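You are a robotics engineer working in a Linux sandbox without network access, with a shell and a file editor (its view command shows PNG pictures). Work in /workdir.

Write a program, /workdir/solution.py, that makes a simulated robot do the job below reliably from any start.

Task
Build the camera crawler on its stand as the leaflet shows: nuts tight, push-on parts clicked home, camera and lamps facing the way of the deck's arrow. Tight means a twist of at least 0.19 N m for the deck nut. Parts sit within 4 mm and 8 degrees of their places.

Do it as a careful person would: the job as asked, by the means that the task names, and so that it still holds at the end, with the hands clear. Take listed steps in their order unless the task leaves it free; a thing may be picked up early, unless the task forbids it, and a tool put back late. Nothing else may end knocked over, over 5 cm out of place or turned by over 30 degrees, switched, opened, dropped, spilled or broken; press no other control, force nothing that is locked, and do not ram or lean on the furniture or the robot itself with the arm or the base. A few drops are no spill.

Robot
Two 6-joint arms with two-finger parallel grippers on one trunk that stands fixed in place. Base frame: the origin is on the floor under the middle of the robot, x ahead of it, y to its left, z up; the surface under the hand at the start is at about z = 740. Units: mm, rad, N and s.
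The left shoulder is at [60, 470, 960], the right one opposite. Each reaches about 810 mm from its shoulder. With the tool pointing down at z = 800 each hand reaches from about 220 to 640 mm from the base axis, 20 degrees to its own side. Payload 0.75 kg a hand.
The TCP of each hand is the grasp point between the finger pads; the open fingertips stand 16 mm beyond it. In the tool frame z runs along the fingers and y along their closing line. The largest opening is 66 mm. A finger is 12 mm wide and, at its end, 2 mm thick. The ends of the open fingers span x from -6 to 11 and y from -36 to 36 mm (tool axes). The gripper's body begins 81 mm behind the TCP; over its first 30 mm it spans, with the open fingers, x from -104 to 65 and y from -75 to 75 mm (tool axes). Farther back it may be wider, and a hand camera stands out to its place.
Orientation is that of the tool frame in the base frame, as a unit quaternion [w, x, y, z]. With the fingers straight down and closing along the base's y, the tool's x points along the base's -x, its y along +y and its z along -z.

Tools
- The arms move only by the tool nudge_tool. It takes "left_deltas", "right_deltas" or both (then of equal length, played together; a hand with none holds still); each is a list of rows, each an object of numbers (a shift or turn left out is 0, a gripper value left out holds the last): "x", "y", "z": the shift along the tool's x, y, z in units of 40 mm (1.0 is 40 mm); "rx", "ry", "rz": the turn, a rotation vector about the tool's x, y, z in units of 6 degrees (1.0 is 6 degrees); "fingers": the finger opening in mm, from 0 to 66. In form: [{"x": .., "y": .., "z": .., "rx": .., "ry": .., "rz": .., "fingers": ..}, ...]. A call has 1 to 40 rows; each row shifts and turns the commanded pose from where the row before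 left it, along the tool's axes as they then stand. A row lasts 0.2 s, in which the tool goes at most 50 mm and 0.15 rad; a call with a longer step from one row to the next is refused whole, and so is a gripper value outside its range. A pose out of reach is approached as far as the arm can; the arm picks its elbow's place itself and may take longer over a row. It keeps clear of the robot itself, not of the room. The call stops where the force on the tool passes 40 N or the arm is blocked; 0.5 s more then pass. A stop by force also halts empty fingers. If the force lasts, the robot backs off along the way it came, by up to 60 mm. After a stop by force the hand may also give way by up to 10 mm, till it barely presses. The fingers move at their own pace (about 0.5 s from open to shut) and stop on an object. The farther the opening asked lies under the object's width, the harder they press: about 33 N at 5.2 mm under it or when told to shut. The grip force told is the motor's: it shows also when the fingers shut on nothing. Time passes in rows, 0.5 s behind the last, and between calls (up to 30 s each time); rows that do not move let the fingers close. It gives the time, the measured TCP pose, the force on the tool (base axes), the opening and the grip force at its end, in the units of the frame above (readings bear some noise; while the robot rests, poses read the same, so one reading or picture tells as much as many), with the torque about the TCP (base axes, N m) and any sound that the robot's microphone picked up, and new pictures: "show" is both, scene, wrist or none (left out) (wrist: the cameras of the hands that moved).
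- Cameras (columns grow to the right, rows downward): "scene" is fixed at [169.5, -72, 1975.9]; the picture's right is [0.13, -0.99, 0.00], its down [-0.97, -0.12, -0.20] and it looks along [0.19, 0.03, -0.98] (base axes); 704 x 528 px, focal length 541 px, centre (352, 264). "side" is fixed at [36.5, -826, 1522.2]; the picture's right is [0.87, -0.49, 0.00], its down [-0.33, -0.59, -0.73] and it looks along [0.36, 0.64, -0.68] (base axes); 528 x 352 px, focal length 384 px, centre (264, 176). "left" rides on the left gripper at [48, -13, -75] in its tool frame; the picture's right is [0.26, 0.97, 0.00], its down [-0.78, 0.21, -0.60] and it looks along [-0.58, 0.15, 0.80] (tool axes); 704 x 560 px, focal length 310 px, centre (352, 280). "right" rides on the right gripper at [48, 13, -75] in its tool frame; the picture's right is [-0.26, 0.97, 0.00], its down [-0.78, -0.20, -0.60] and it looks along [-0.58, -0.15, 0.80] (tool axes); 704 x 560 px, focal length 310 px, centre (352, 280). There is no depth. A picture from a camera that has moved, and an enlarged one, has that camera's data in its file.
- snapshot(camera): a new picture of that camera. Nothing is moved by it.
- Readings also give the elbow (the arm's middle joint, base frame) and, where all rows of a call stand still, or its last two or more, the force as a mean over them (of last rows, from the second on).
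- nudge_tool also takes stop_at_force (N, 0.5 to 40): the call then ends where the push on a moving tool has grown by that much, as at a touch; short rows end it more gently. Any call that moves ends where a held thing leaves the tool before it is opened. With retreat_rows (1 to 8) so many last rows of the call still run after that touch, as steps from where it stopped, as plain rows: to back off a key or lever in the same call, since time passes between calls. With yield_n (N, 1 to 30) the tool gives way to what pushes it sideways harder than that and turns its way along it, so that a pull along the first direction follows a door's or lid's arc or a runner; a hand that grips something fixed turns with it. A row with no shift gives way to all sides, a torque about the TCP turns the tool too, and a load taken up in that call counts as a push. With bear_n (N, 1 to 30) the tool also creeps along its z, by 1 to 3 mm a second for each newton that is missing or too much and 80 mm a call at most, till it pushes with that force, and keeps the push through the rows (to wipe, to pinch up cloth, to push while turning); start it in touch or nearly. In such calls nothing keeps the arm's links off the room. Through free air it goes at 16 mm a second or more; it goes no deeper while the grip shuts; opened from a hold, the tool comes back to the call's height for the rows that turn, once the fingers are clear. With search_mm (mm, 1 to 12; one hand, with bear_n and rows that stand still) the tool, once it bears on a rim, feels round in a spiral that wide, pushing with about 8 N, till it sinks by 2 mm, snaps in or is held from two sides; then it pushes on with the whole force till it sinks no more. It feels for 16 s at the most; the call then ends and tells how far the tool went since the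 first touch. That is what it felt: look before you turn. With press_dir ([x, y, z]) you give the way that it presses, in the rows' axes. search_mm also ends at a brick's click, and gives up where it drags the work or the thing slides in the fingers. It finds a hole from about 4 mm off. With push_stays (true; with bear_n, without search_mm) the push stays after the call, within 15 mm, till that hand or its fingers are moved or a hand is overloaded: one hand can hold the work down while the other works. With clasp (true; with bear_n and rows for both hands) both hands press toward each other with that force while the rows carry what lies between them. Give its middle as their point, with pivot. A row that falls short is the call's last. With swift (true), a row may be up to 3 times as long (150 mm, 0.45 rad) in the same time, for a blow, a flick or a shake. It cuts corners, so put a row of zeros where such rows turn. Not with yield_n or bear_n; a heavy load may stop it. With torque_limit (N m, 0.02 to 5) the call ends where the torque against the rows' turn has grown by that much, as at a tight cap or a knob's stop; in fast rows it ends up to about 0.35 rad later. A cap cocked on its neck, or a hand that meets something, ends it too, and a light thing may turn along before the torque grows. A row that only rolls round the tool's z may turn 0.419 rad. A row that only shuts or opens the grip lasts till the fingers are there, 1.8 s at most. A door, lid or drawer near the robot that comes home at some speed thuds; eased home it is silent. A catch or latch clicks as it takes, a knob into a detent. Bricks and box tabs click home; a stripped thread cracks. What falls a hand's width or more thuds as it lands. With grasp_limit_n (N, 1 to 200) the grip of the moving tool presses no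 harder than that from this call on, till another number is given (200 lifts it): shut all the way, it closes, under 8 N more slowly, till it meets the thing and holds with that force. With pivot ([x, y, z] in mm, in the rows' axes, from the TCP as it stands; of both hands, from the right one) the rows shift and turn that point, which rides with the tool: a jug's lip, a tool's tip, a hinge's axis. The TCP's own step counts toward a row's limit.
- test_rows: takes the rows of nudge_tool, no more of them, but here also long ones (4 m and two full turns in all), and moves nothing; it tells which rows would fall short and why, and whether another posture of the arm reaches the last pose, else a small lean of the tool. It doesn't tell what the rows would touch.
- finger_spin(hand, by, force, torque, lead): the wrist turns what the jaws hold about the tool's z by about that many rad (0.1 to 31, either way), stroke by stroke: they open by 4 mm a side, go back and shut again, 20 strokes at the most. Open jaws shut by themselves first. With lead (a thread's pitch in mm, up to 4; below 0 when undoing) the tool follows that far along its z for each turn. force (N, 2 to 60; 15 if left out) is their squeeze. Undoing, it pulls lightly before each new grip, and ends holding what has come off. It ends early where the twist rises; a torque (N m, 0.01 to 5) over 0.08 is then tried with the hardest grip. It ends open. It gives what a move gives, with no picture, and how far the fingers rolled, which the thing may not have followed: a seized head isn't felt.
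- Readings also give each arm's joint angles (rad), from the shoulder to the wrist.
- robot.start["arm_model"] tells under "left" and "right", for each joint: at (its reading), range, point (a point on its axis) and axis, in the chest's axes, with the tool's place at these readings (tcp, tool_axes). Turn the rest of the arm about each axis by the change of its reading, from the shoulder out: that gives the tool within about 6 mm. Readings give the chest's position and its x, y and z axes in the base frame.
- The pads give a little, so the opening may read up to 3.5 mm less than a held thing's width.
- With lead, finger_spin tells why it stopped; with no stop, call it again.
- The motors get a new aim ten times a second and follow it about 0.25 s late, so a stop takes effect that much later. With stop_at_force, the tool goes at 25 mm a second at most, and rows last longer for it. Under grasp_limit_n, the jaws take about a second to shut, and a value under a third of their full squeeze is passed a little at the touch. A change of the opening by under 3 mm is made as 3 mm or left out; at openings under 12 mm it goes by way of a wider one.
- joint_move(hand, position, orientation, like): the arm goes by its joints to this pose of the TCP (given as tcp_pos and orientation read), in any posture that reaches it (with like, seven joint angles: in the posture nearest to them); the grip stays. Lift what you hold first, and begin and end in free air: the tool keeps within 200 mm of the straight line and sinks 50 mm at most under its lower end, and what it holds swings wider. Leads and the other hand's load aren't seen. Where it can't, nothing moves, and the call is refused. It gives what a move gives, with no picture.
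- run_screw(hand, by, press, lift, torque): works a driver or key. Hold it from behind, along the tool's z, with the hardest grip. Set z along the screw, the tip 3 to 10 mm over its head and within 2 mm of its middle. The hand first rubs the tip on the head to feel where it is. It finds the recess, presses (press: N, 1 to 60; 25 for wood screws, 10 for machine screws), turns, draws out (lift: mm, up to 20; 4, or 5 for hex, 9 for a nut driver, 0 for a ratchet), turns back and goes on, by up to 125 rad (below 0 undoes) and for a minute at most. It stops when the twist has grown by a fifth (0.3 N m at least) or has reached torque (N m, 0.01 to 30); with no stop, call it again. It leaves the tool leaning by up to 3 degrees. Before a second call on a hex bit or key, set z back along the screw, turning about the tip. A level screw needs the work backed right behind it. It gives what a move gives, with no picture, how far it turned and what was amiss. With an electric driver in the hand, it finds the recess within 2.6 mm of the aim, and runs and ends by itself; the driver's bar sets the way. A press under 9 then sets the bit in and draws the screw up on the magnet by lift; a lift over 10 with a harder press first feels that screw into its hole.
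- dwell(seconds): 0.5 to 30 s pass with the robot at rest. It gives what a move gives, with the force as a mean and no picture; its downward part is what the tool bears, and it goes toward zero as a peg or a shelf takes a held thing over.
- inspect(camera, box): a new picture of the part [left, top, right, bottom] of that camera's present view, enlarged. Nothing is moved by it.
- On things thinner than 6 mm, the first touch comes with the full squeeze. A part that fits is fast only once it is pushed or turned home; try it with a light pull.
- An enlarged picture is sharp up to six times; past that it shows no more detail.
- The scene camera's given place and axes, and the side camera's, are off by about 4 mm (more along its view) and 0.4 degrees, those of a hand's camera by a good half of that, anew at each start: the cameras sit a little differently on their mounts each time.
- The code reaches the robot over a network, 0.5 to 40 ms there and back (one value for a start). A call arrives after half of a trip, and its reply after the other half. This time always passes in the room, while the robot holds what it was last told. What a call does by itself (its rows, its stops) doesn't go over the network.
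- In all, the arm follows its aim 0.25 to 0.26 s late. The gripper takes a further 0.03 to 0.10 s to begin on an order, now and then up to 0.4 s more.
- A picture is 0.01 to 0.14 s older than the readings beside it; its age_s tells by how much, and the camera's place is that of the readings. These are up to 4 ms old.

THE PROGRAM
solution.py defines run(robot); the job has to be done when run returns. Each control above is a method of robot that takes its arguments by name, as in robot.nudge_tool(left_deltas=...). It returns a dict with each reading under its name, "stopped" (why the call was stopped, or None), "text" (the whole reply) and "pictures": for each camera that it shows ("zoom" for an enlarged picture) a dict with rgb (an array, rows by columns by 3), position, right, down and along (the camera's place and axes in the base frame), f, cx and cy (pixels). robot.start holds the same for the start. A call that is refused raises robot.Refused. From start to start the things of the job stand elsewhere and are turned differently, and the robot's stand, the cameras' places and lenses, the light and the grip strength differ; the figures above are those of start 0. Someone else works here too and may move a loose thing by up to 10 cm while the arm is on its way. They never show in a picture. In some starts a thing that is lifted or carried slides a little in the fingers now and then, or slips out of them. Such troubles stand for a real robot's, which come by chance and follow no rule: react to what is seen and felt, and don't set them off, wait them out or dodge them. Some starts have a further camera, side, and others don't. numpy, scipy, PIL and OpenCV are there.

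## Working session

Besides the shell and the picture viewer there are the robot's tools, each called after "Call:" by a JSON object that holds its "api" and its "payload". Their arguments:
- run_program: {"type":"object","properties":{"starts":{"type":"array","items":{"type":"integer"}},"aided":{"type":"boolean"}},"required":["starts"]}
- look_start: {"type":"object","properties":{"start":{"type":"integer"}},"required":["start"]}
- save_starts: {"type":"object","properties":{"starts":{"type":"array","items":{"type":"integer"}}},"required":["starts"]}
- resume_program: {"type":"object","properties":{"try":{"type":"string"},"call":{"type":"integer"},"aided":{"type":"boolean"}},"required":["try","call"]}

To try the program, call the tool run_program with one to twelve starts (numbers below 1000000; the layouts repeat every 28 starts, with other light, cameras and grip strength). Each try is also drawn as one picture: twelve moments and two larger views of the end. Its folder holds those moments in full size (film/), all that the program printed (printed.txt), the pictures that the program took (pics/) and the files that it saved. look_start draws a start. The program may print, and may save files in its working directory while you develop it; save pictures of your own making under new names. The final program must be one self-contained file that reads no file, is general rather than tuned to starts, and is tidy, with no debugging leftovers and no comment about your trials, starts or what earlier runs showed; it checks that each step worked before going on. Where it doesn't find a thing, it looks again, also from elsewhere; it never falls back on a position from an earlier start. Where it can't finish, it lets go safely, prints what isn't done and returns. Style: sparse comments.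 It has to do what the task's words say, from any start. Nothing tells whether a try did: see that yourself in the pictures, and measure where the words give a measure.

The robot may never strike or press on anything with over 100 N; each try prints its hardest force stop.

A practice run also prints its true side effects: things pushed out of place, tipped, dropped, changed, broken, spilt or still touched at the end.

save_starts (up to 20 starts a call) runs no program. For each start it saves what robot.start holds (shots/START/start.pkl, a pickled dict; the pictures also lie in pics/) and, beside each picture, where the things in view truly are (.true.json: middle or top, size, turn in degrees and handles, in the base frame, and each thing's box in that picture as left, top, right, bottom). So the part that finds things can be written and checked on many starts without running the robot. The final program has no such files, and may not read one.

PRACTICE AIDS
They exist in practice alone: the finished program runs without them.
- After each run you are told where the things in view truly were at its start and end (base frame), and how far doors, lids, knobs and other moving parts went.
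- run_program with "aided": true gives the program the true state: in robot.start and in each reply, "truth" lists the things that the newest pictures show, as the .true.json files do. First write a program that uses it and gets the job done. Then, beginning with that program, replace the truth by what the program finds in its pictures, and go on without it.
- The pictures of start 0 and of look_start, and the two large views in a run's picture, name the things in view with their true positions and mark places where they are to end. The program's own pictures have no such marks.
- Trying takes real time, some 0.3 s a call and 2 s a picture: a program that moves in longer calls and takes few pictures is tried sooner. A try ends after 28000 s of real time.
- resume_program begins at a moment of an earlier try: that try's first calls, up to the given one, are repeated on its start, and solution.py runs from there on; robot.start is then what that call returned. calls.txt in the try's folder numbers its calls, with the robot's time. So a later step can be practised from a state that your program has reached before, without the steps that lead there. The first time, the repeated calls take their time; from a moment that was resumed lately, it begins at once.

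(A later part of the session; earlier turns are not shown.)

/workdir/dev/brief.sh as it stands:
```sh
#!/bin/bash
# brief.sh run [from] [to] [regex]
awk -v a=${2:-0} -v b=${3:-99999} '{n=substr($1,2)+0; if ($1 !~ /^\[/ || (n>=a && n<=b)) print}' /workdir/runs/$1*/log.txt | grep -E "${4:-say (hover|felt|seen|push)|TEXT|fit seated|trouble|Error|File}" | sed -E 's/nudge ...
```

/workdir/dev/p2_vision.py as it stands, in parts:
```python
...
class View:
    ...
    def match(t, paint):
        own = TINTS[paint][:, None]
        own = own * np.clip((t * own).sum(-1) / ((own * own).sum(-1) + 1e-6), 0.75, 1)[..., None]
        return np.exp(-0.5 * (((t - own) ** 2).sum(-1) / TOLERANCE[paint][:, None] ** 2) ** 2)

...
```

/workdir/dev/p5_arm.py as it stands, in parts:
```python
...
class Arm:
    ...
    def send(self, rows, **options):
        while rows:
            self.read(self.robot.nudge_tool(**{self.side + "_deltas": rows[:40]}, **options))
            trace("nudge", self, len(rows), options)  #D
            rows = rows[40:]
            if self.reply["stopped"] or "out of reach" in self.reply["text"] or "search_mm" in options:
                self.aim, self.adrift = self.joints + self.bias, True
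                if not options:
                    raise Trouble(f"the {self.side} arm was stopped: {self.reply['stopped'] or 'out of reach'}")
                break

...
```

```bash
cd /workdir; sort -n /tmp/mem.txt | tail -1; for s in 1009 1013 1020 1028; do echo == $s; grep -E "TROUBLE|^\[[0-9]+\] station|heard|stopped" runs/035_start$s/log.txt | grep -v "heard: snap" | sed -E "s/'advance', //; s/'//g; s/nudge_tool //; s/ +/ /g" | cut -c1-170 | head -24; done
```

```text
1121
== 1009
[44] station [330.71 -36.6 ] -1.23 59.50 59.50
[182] TEXT stopped in row 4 (left hand): the arm was blocked CMD=MEAS
[185] TROUBLE the left arm was stopped: stopped in row 4 (left hand): the arm was blocked; the commanded pose is now the measured one @ [place_stand, drag, line, follow, 
[221] TROUBLE the stands tab slipped out @ [place_stand, drag]
[236] station [364.41 -37.37] -4.58 34.85 34.85
[303] TEXT the right tool went since the first touch: [0.0, 0.0, -5.9] | stopped in row 5 (right hand): it sank and bears again, or is held from two sides CMD=MEAS
[342] TEXT the right tool went since the first touch: [-0.5, 0.2, -10.8] | stopped in row 5 (right hand): it sank and bears again, or is held from two sides CMD=MEAS
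[455] TEXT the left tool went since the first touch: [-3.3, 1.3, -11.7] | stopped in row 5 (left hand): it sank and bears again, or is held from two sides CMD=MEAS
[544] TROUBLE the bumper is not home @ [finish]
[596] TEXT the right tool went since the first touch: [-2.2, 1.6, -3.8] | stopped in row 5 (right hand): it sank and bears again, or is held from two sides CMD=MEAS
[606] TROUBLE the bumper cant be got at @ [fit_next, take, approach]
[621] TROUBLE the bumper cant be got at @ [fit_next, take, approach]
[631] TROUBLE the bumper cant be got at @ [fit_next, take, approach]
[665] TROUBLE the bumper cant be got at @ [fit_next, take, approach]
[680] TROUBLE the bumper cant be got at @ [fit_next, take, approach]
[690] TROUBLE the bumper cant be got at @ [fit_next, take, approach]
[700] TROUBLE the bumper cant be got at @ [fit_next, take, approach]
[734] TROUBLE the bumper cant be got at @ [fit_next, take, approach]
[812] TROUBLE a bumper cant be found @ [fit_next]
== 1013
[47] station [392.2 20.16] 53.69 84.41 84.41
[103] TROUBLE the grip missed @ [place_stand, lay_out, put_aside, take, pinch]
[129] TROUBLE the fingers met something @ [place_stand, lay_out, put_aside, take, pinch]
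[131] TROUBLE a pose is out of reach @ [empty_hands, withdraw, line, solve]
[133] TROUBLE a pose is out of reach @ [empty_hands, withdraw, line, solve]
[135] TROUBLE a pose is out of reach @ [empty_hands, withdraw, line, solve]
[137] TROUBLE a pose is out of reach @ [empty_hands, withdraw, line, solve]
[139] TROUBLE a pose is out of reach @ [empty_hands, withdraw, line, solve]
[141] TROUBLE a pose is out of reach @ [empty_hands, withdraw, line, solve]
[142] TROUBLE a pose is out of reach @ [empty_hands, withdraw, line, solve]
== 1020
[42] station [302.19 -16.14] -19.47 55.14 55.14
[213] TROUBLE the stands tab slipped out @ [place_stand, drag]
[250] TROUBLE the stands tab slipped out @ [place_stand, drag]
[262] station [296.13 -38.71] -3.95 35.91 35.91
[278] TEXT heard: thud
[280] TEXT stopped in row 5 (left hand): the arm was blocked CMD=MEAS
[283] TROUBLE the left arm was stopped: stopped in row 5 (left hand): the arm was blocked; the commanded pose is now the measured one @ [place_stand, drag, line, follow, 
[327] TROUBLE the stands tab slipped out @ [place_stand, drag]
[402] station [294.25 -43.88] -3.22 29.77 29.77
[510] TEXT the right tool went since the first touch: [0.6, 4.1, -6.6] | stopped in row 5 (right hand): it sank and bears again, or is held from two sides CMD=MEAS
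[523] TEXT the right tool went since the first touch: [1.8, 0.8, -6.2] | stopped in row 5 (right hand): it sank and bears again, or is held from two sides CMD=MEAS
[534] TEXT the right tool went since the first touch: [-0.2, -0.4, -13.5] | stopped in row 5 (right hand): it sank and bears again, or is held from two sides CMD=MEAS
[645] TEXT the right tool went since the first touch: [-0.9, -3.7, -15.7] | stopped in row 5 (right hand): it sank and bears again, or is held from two sides CMD=MEAS
[856] TROUBLE a bumper cant be found @ [fit_next]
[931] TROUBLE a bumper cant be found @ [fit_next]
[1006] TROUBLE a bumper cant be found @ [fit_next]
[1108] TROUBLE a bumper cant be found @ [fit_next]
[1183] TROUBLE a bumper cant be found @ [fit_next]
[1258] TROUBLE a bumper cant be found @ [fit_next]
[1333] TROUBLE a bumper cant be found @ [fit_next]
[1432] TROUBLE a bumper cant be found @ [fit_next]
[1507] TROUBLE a bumper cant be found @ [fit_next]
== 1028
[48] station [392.03 -51.24] -18.48 66.55 66.55
[166] TEXT stopped in row 5 (right hand): the held thing left the tool CMD=MEAS
[169] TROUBLE the right arm was stopped: stopped in row 5 (right hand): the held thing left the tool; the commanded pose is now the measured one @ [place_stand, drag, lin
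[182] station [395.93 -35.33] -9.67 52.00 52.00
[211] TROUBLE the stands tab slipped out @ [place_stand, drag]
[223] station [399.07 -34.14] -8.85 47.83 47.83
[335] TEXT the right tool went since the first touch: [-1.5, -2.9, -14.8] | stopped in row 5 (right hand): it sank and bears again, or is held from two sides CMD=MEAS
[416] TEXT the right tool went since the first touch: [-1.4, -2.7, -9.7] | stopped in row 5 (right hand): it sank and bears again, or is held from two sides CMD=MEAS
[553] TEXT the right tool went since the first touch: [2.1, 0.8, -3.7] | stopped in row 5 (right hand): it sank and bears again, or is held from two sides CMD=MEAS
[566] TEXT the right tool went since the first touch: [1.8, 0.3, -4.6] | stopped in row 5 (right hand): it sank and bears again, or is held from two sides CMD=MEAS
[576] TEXT the right tool went since the first touch: [1.4, 0.8, -0.1] | stopped in row 5 (right hand): it sank and bears again, or is held from two sides CMD=MEAS
[692] TROUBLE the deck does not go on @ [fit_next, insert]
[739] TEXT the left tool went since the first touch: [-4.0, 3.9, -17.4] | stopped in row 5 (left hand): it sank and bears again, or is held from two sides CMD=MEAS
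[777] TEXT the right tool went since the first touch: [-1.9, -3.2, -9.0] | stopped in row 5 (right hand): it sank and bears again, or is held from two sides CMD=MEAS
[875] TEXT stopped in row 3 (right hand): the torque grew by the amount asked CMD=MEAS
[877] TEXT stopped in row 3 (right hand): the torque grew by the amount asked CMD=MEAS
[904] TROUBLE a pose is out of reach @ [fit_next, insert, reach, line, solve]
[938] TROUBLE a pose is out of reach @ [fit_next, insert, reach, line, solve]
[983] TEXT the right tool went since the first touch: [0.2, -1.0, -6.4] | stopped in row 5 (right hand): it sank and bears again, or is held from two sides CMD=MEAS
[1073] TEXT stopped in row 3 (right hand): the torque grew by the amount asked CMD=MEAS
[1131] TROUBLE the fingers met something @ [fit_next, take, pinch]
[1170] TEXT the left tool went since the first touch: [-5.1, 4.2, -17.1] | stopped in row 5 (left hand): it sank and bears again, or is held from two sides CMD=MEAS
[1184] TROUBLE the lamp cant be got at @ [fit_next, take, approach]
[1196] TROUBLE the lamp cant be got at @ [fit_next, take, approach]
```

```bash
cd /workdir; dev/brief.sh 035_start1009 150 262 "drag|fit tow|fit look stand|pinch|TROUB|stays stand" 130; echo; dev/brief.sh 035_start1020 262 285 "drag|fit tow|fit look stand|pinch|TROUB|TEXT" 130
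```

```text
[163] fit look stand 0.34 457 [ 0.9 -0. 0.2 -0.1 0. -0.2]
[171] pinch 7.30 7.20 [ 0.1 0.3 -0.5 0. -0.1 0. ]
[172] drag [-0.2 0. -0.5 0.2 -1.5 0.5] [6.8 6.1 0.8] 7.30
[173] fit tow stand 0.35 217 [-1.4 -0.2 -0. 0. -0. -0.3]
[174] drag [-0.2 -0. -0.2 0.4 -1.5 0.6] [16.5 -2.6 0.4] 7.30
[175] fit tow stand 0.35 216 [-1.4 -0.1 0. 0. -0. -0.4]
[176] drag [-0.1 -0. 0.1 0.8 -0.7 1.6] [21.2 -5.5 1.1] 7.30
[177] fit tow stand 0.34 217 [-1.4 1.3 -0. 0. 0. 1.3]
[178] drag [-0.1 0. -0. 0.7 -0.3 2. ] [ 6.3 14.6 0.6] 7.50
[179] fit tow stand 0.35 222 [ 0. 1.5 -0.1 -0. -0. 2.1]
[180] drag [-0.1 -0. -0.3 0.8 -0.3 1.2] [18.3 -2.3 2.5] 7.30
[181] fit tow stand 0.34 209 [ 3. 1.6 -0.1 0. -0. 1.3]
[185] TROUBLE the left arm was stopped: : the arm was blocked; the commanded pose is now the measured one @ ['advance', 'place_sta
[201] fit stays stand 0.45 450 [-0.3 -0.2 -0.7 0.1 -0.1 1. ]
[203] fit look stand 0.33 370 [-1.8 -1.7 0.2 0. 0.1 1.1]
[212] pinch 7.30 7.20 [-0.1 0.9 0. 0.4 -0.2 0. ]
[213] drag [-0.2 -0.4 0.7 1.1 -1.4 -3.3] [ 9.3 6.7 -0.8] 7.30
[214] fit tow stand 0.35 221 [ 4.3 -2.4 -0.1 0.1 -0.2 -3.1]
[215] drag [-0.2 -0.3 1.4 0.9 -1.1 -3.3] [11.1 9. 0.1] 7.30
[216] fit tow stand 0.36 226 [ 6. -2.4 0. 0.1 -0.1 -3.2]
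[217] drag [-0.1 -0.3 2.3 0.6 -0.6 -3.5] [10.7 6.2 1.1] 7.30
[218] fit tow stand 0.23 229 [ 3.3 -2.9 0. 0. -0. -3.2]
[221] TROUBLE the stand's tab slipped out @ ['advance', 'place_stand', 'drag']
[236] fit stays stand 0.19 453 [ 0.9 -0.9 0.1 -0.1 0.1 -1.2]
[248] pinch 55.70 56 [ 0.1 0.2 -0.3 0.1 -0.2 -0.3]

[264] fit look stand 0.34 476 [ 2.1 -0.5 0.4 -0.2 0.2 0.1]
[271] pinch 7.20 7.20 [ 0. -0.2 -0.5 0.1 -0. -0.1]
[272] drag [-0.1 -0. -0.3 1.3 -0.5 2.8] [ 3.6 10. 2.6] 7.20
[273] fit tow stand 0.35 182 [-1.4 1.2 0.4 0. 0.1 1.3]
[274] drag [-0.1 -0. -0.8 0.9 -0.9 2.1] [ 2.3 18.3 1.2] 7.20
[275] fit tow stand 0.34 196 [-1.2 1.2 0.2 -0. 0.1 1.2]
[276] drag [-0.2 0. -0.7 0.5 -1. 1.5] [ 7.2 14.2 2.6] 7.20
[277] fit tow stand 0.34 188 [-1.5 0.9 0.1 0. -0. 1. ]
[278] TEXT nudge_tool heard: thud
[278] drag [-0.2 -0. -1. 0.2 -1.1 0.5] [ 6.4 18.5 4. ] 7.20
[279] fit tow stand 0.33 203 [-0.9 0.1 0.1 -0. -0. 0.2]
[280] TEXT nudge_tool : the arm was blocked CMD=MEAS
[283] TROUBLE the left arm was stopped: : the arm was blocked; the commanded pose is now the measured one @ ['advance', 'place_sta
```

```bash
cd /workdir; grep -E "fit (look|held|stays) bumper|fit (look|tow) stand|station|TROUB|survey" runs/035_start1020/log.txt | awk '{n=substr($1,2)+0; if (n<330) print}' | sed -E 's/ +/ /g; s/survey.*(\(.bump[^)]*\)).*(\(.bump[^)]*\)).*/survey \1 \2/' | sed -E 's/\[[-0-9. ]*\] at/at/' | cut -c1-110 | awk '!/fit tow/ || NR%3==0'; sed -n 178,186p runs/035_start1009/calls.txt | cut -c1-600
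```

```text
[9] survey ('bump', [643.0, -443.0, 750.0]) ('bump', [310.0, 49.0, 750.0])
[42] station [302.19 -16.14] -19.47 55.14 55.14
[193] fit look stand 0.38 219 at [518. 44.6 740.1] 
[206] fit tow stand 0.45 124 at [480.8 45.5 740.7] 
[213] TROUBLE the stand's tab slipped out @ ['advance', 'place_stand', 'drag']
[225] fit stays bumper 0.76 166 at [ 662.2 -437.1 738.3] [ 0.5 -0.3]
[225] fit stays bumper 0.48 143 at [326. 58.8 739.6] [0.6 0. ]
[225] survey ('bump', [662.0, -436.0, 750.0]) ('bump', [326.0, 57.0, 750.0])
[227] fit look stand 0.38 420 at [439.6 35.2 740.3] 
[239] fit tow stand 0.43 190 at [432.5 35.9 740.6] 
[245] fit tow stand 0.38 175 at [387.1 26.5 741. ] 
[250] TROUBLE the stand's tab slipped out @ ['advance', 'place_stand', 'drag']
[262] fit stays bumper 0.76 166 at [ 662.2 -437.1 738.3] [ 0.5 -0.3]
[262] fit stays bumper 0.01 78 at [326.1 54.1 740.1] [0.6 0. ]
[262] survey ('bump', [662.0, -436.0, 750.0]) ('bump', [244.0, 64.0, 750.0])
[262] station [296.13 -38.71] -3.95 35.91 35.91
[264] fit look stand 0.34 476 at [369.7 16.7 740.4] 
[275] fit tow stand 0.34 196 at [363.9 8.5 741. ] 
[283] TROUBLE the left arm was stopped: stopped in row 5 (left hand): the arm was blocked; the commanded pose 
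[296] fit stays bumper 0.76 166 at [ 662.2 -437.1 738.3] [ 0.5 -0.3]
[296] fit stays bumper 0.00 163 at [243. 63.7 739.5] [0.6 0. ]
[296] survey [('leaf', [757.0, 55.0, 878.0]), ('part', [446.0, -245.0, 755.0]), ('boar', [441.0, 373.0, 749.0]
[298] fit look stand 0.35 372 at [346.6 -7.6 740. ] 
[312] fit tow stand 0.44 196 at [318.1 -42.4 740.2] 
[318] fit tow stand 0.29 203 at [312.5 -47.7 741. ] 
[324] fit tow stand 0.23 208 at [310.5 -49.2 741.5] 
[327] TROUBLE the stand's tab slipped out @ ['advance', 'place_stand', 'drag']
178 366.7 s nudge_tool
179 366.8 s snapshot
180 368.5 s nudge_tool
181 368.5 s snapshot
182 369.9 s nudge_tool
183 371.5 s nudge_tool
184 372.4 s nudge_tool
185 374.1 s nudge_tool
186 375.0 s nudge_tool
```

View /workdir/runs/035_start1020/film.png

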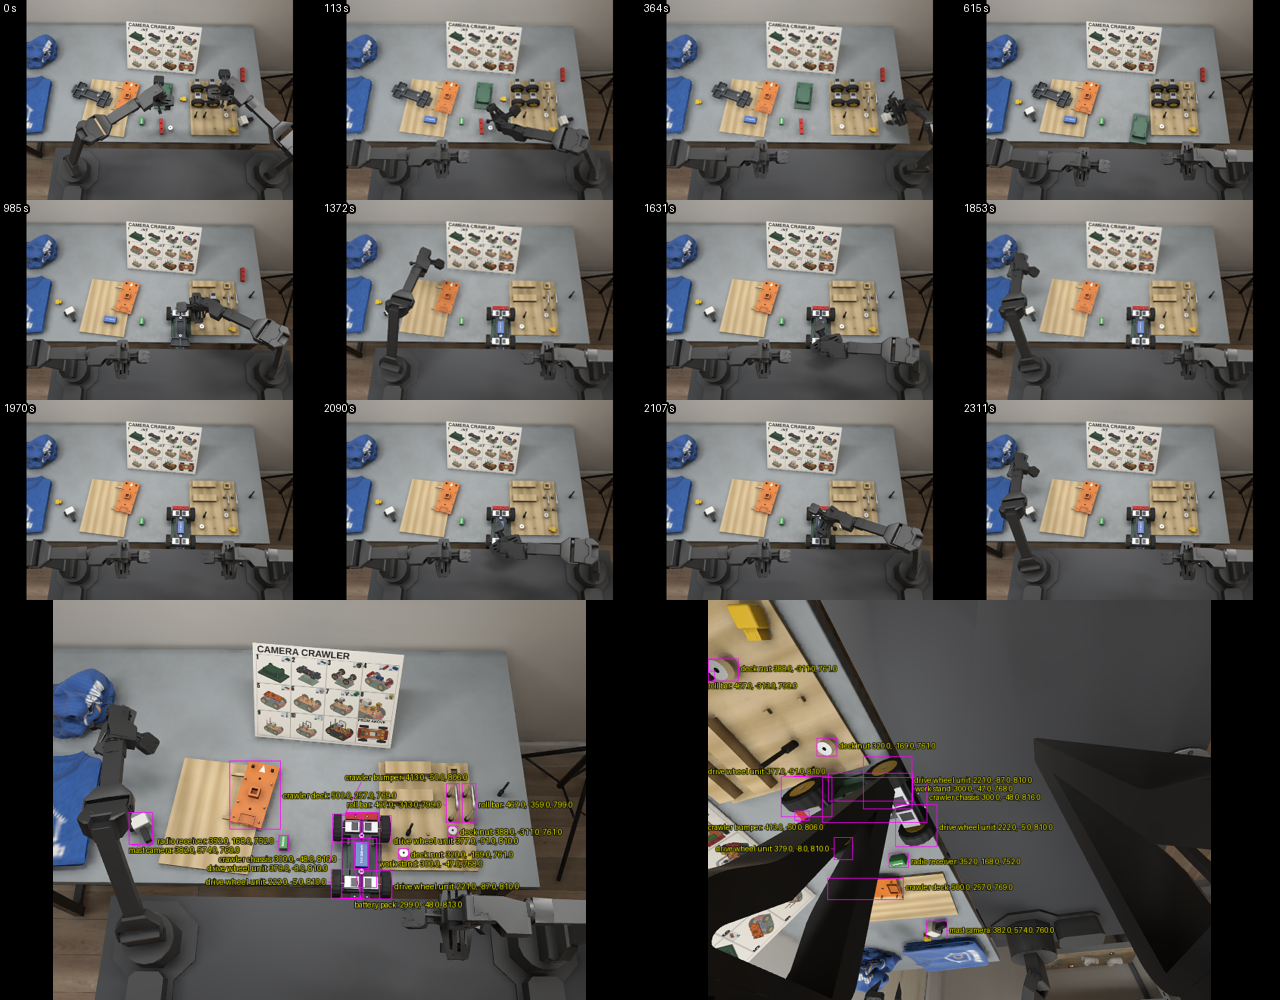

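```bash
cd /workdir/dev; cat > stats.py <<'E'
import re,glob,sys,collections,numpy as np
d=collections.defaultdict(list)
for f in sum((glob.glob(f'/workdir/runs/{r}*/log.txt') for r in sys.argv[1:]),[]):
    for l in open(f):
        m=re.match(r'\[\d+\] fit (\w+) ([a-z ]+) (\d\.\d+) (\d+)',l)
        if m: d[m[2],m[1]].append(float(m[3]))
for k in sorted({k for k,_ in d}):
    print(k[:8].ljust(8),' | '.join(f"{t} n{len(v)} {np.percentile(v,5):.2f}/{np.median(v):.2f}" for (kk,t),v in sorted(d.items()) if kk==k and t not in('calib',)))
E
python3 stats.py 035; cat show.py | head -30
```

```text
antenna  held n2 0.77/0.79 | look n1 0.77/0.77 | stays n76 0.65/0.71
battery  held n12 0.73/0.80 | look n3 0.87/0.94 | seated n7 0.64/0.66 | stays n9 0.53/0.61
board    
bumper   held n29 0.36/0.59 | look n5 0.60/0.62 | seated n19 0.45/0.68 | stays n27 0.06/0.76
chassis  base n113 0.00/0.70 | crawler n1 0.43/0.43 | held n13 0.47/0.76 | look n3 0.74/0.76 | seated n3 0.76/0.80 | stays n27 0.55/0.59
deck     base n12 0.50/0.58 | held n20 0.53/0.62 | look n2 0.60/0.61 | seated n1 0.60/0.60 | stays n38 0.44/0.54
deck nut held n30 0.41/0.65 | look n9 0.72/0.84 | seated n2 0.60/0.61 | stays n56 0.77/0.83
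lamp     held n8 0.57/0.64 | look n9 0.60/0.70 | stays n76 0.52/0.62
mast cam held n18 0.11/0.69 | look n11 0.74/0.78 | stays n30 0.59/0.72
parts ra 
receiver held n4 0.48/0.52 | look n1 0.81/0.81 | stays n29 0.57/0.59
roll bar stays n76 0.56/0.62
stand    base n9 0.00/0.00 | look n10 0.32/0.35 | stays n9 0.15/0.33 | tow n51 0.23/0.35
wheel un held n57 0.42/0.65 | look n25 0.43/0.63 | seated n30 0.45/0.53 | stays n36 0.44/0.53
# show.py run [tags] [from] [to] [size] [cols]: overlay of the logged fits
from lib import *
R=None; src=open('/workdir/dev/dev.py').read(); exec(src[src.index('class Un'):src.index('def trace')])
def fits(run):
    f=open(glob.glob(f'/workdir/runs/{run}*/fits.pkl')[0],'rb'); out=[]
    while True:
        try: d=Un(f).load()
        except EOFError: return out
        d['view']=View(cv2.imdecode(d['jpg'],1),d['f'],*d['centre'],d['T']); out.append(d)
if __name__=='__main__':
    a=sys.argv[1:]+[None]*6; tags=(a[1] or 'all').split(','); lo,hi=int(a[2] or 0),int(a[3] or 99999); size=int(a[4] or 330); ims=[]
    for d in fits(a[0]):
        if ('all' in tags or d['tag'] in tags) and lo<=d['n']<=hi and d['view'].size[0]>8:
            ims.append(draw(d['view'],d['kind'].shape,d['found'].T,d['others'],pad=40,size=size,text=f"{d['n']} {d['tag']} {d['found'].score:.2f} {d['found'].count:.0f}"))
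    print(len(ims)); save(tile(ims[:40],int(a[5] or 1500//size)))
```

```bash
cd /workdir/dev; python3 show.py 035_start1009 look,tow 160 220 450 3 | tail -1; python3 -c "
import cv2; im=cv2.imread('/workdir/pics/m.png'); print(im.shape); cv2.imwrite('/workdir/pics/m.png',im[:900])"
```

```text
10
(1800, 1179, 3)
```

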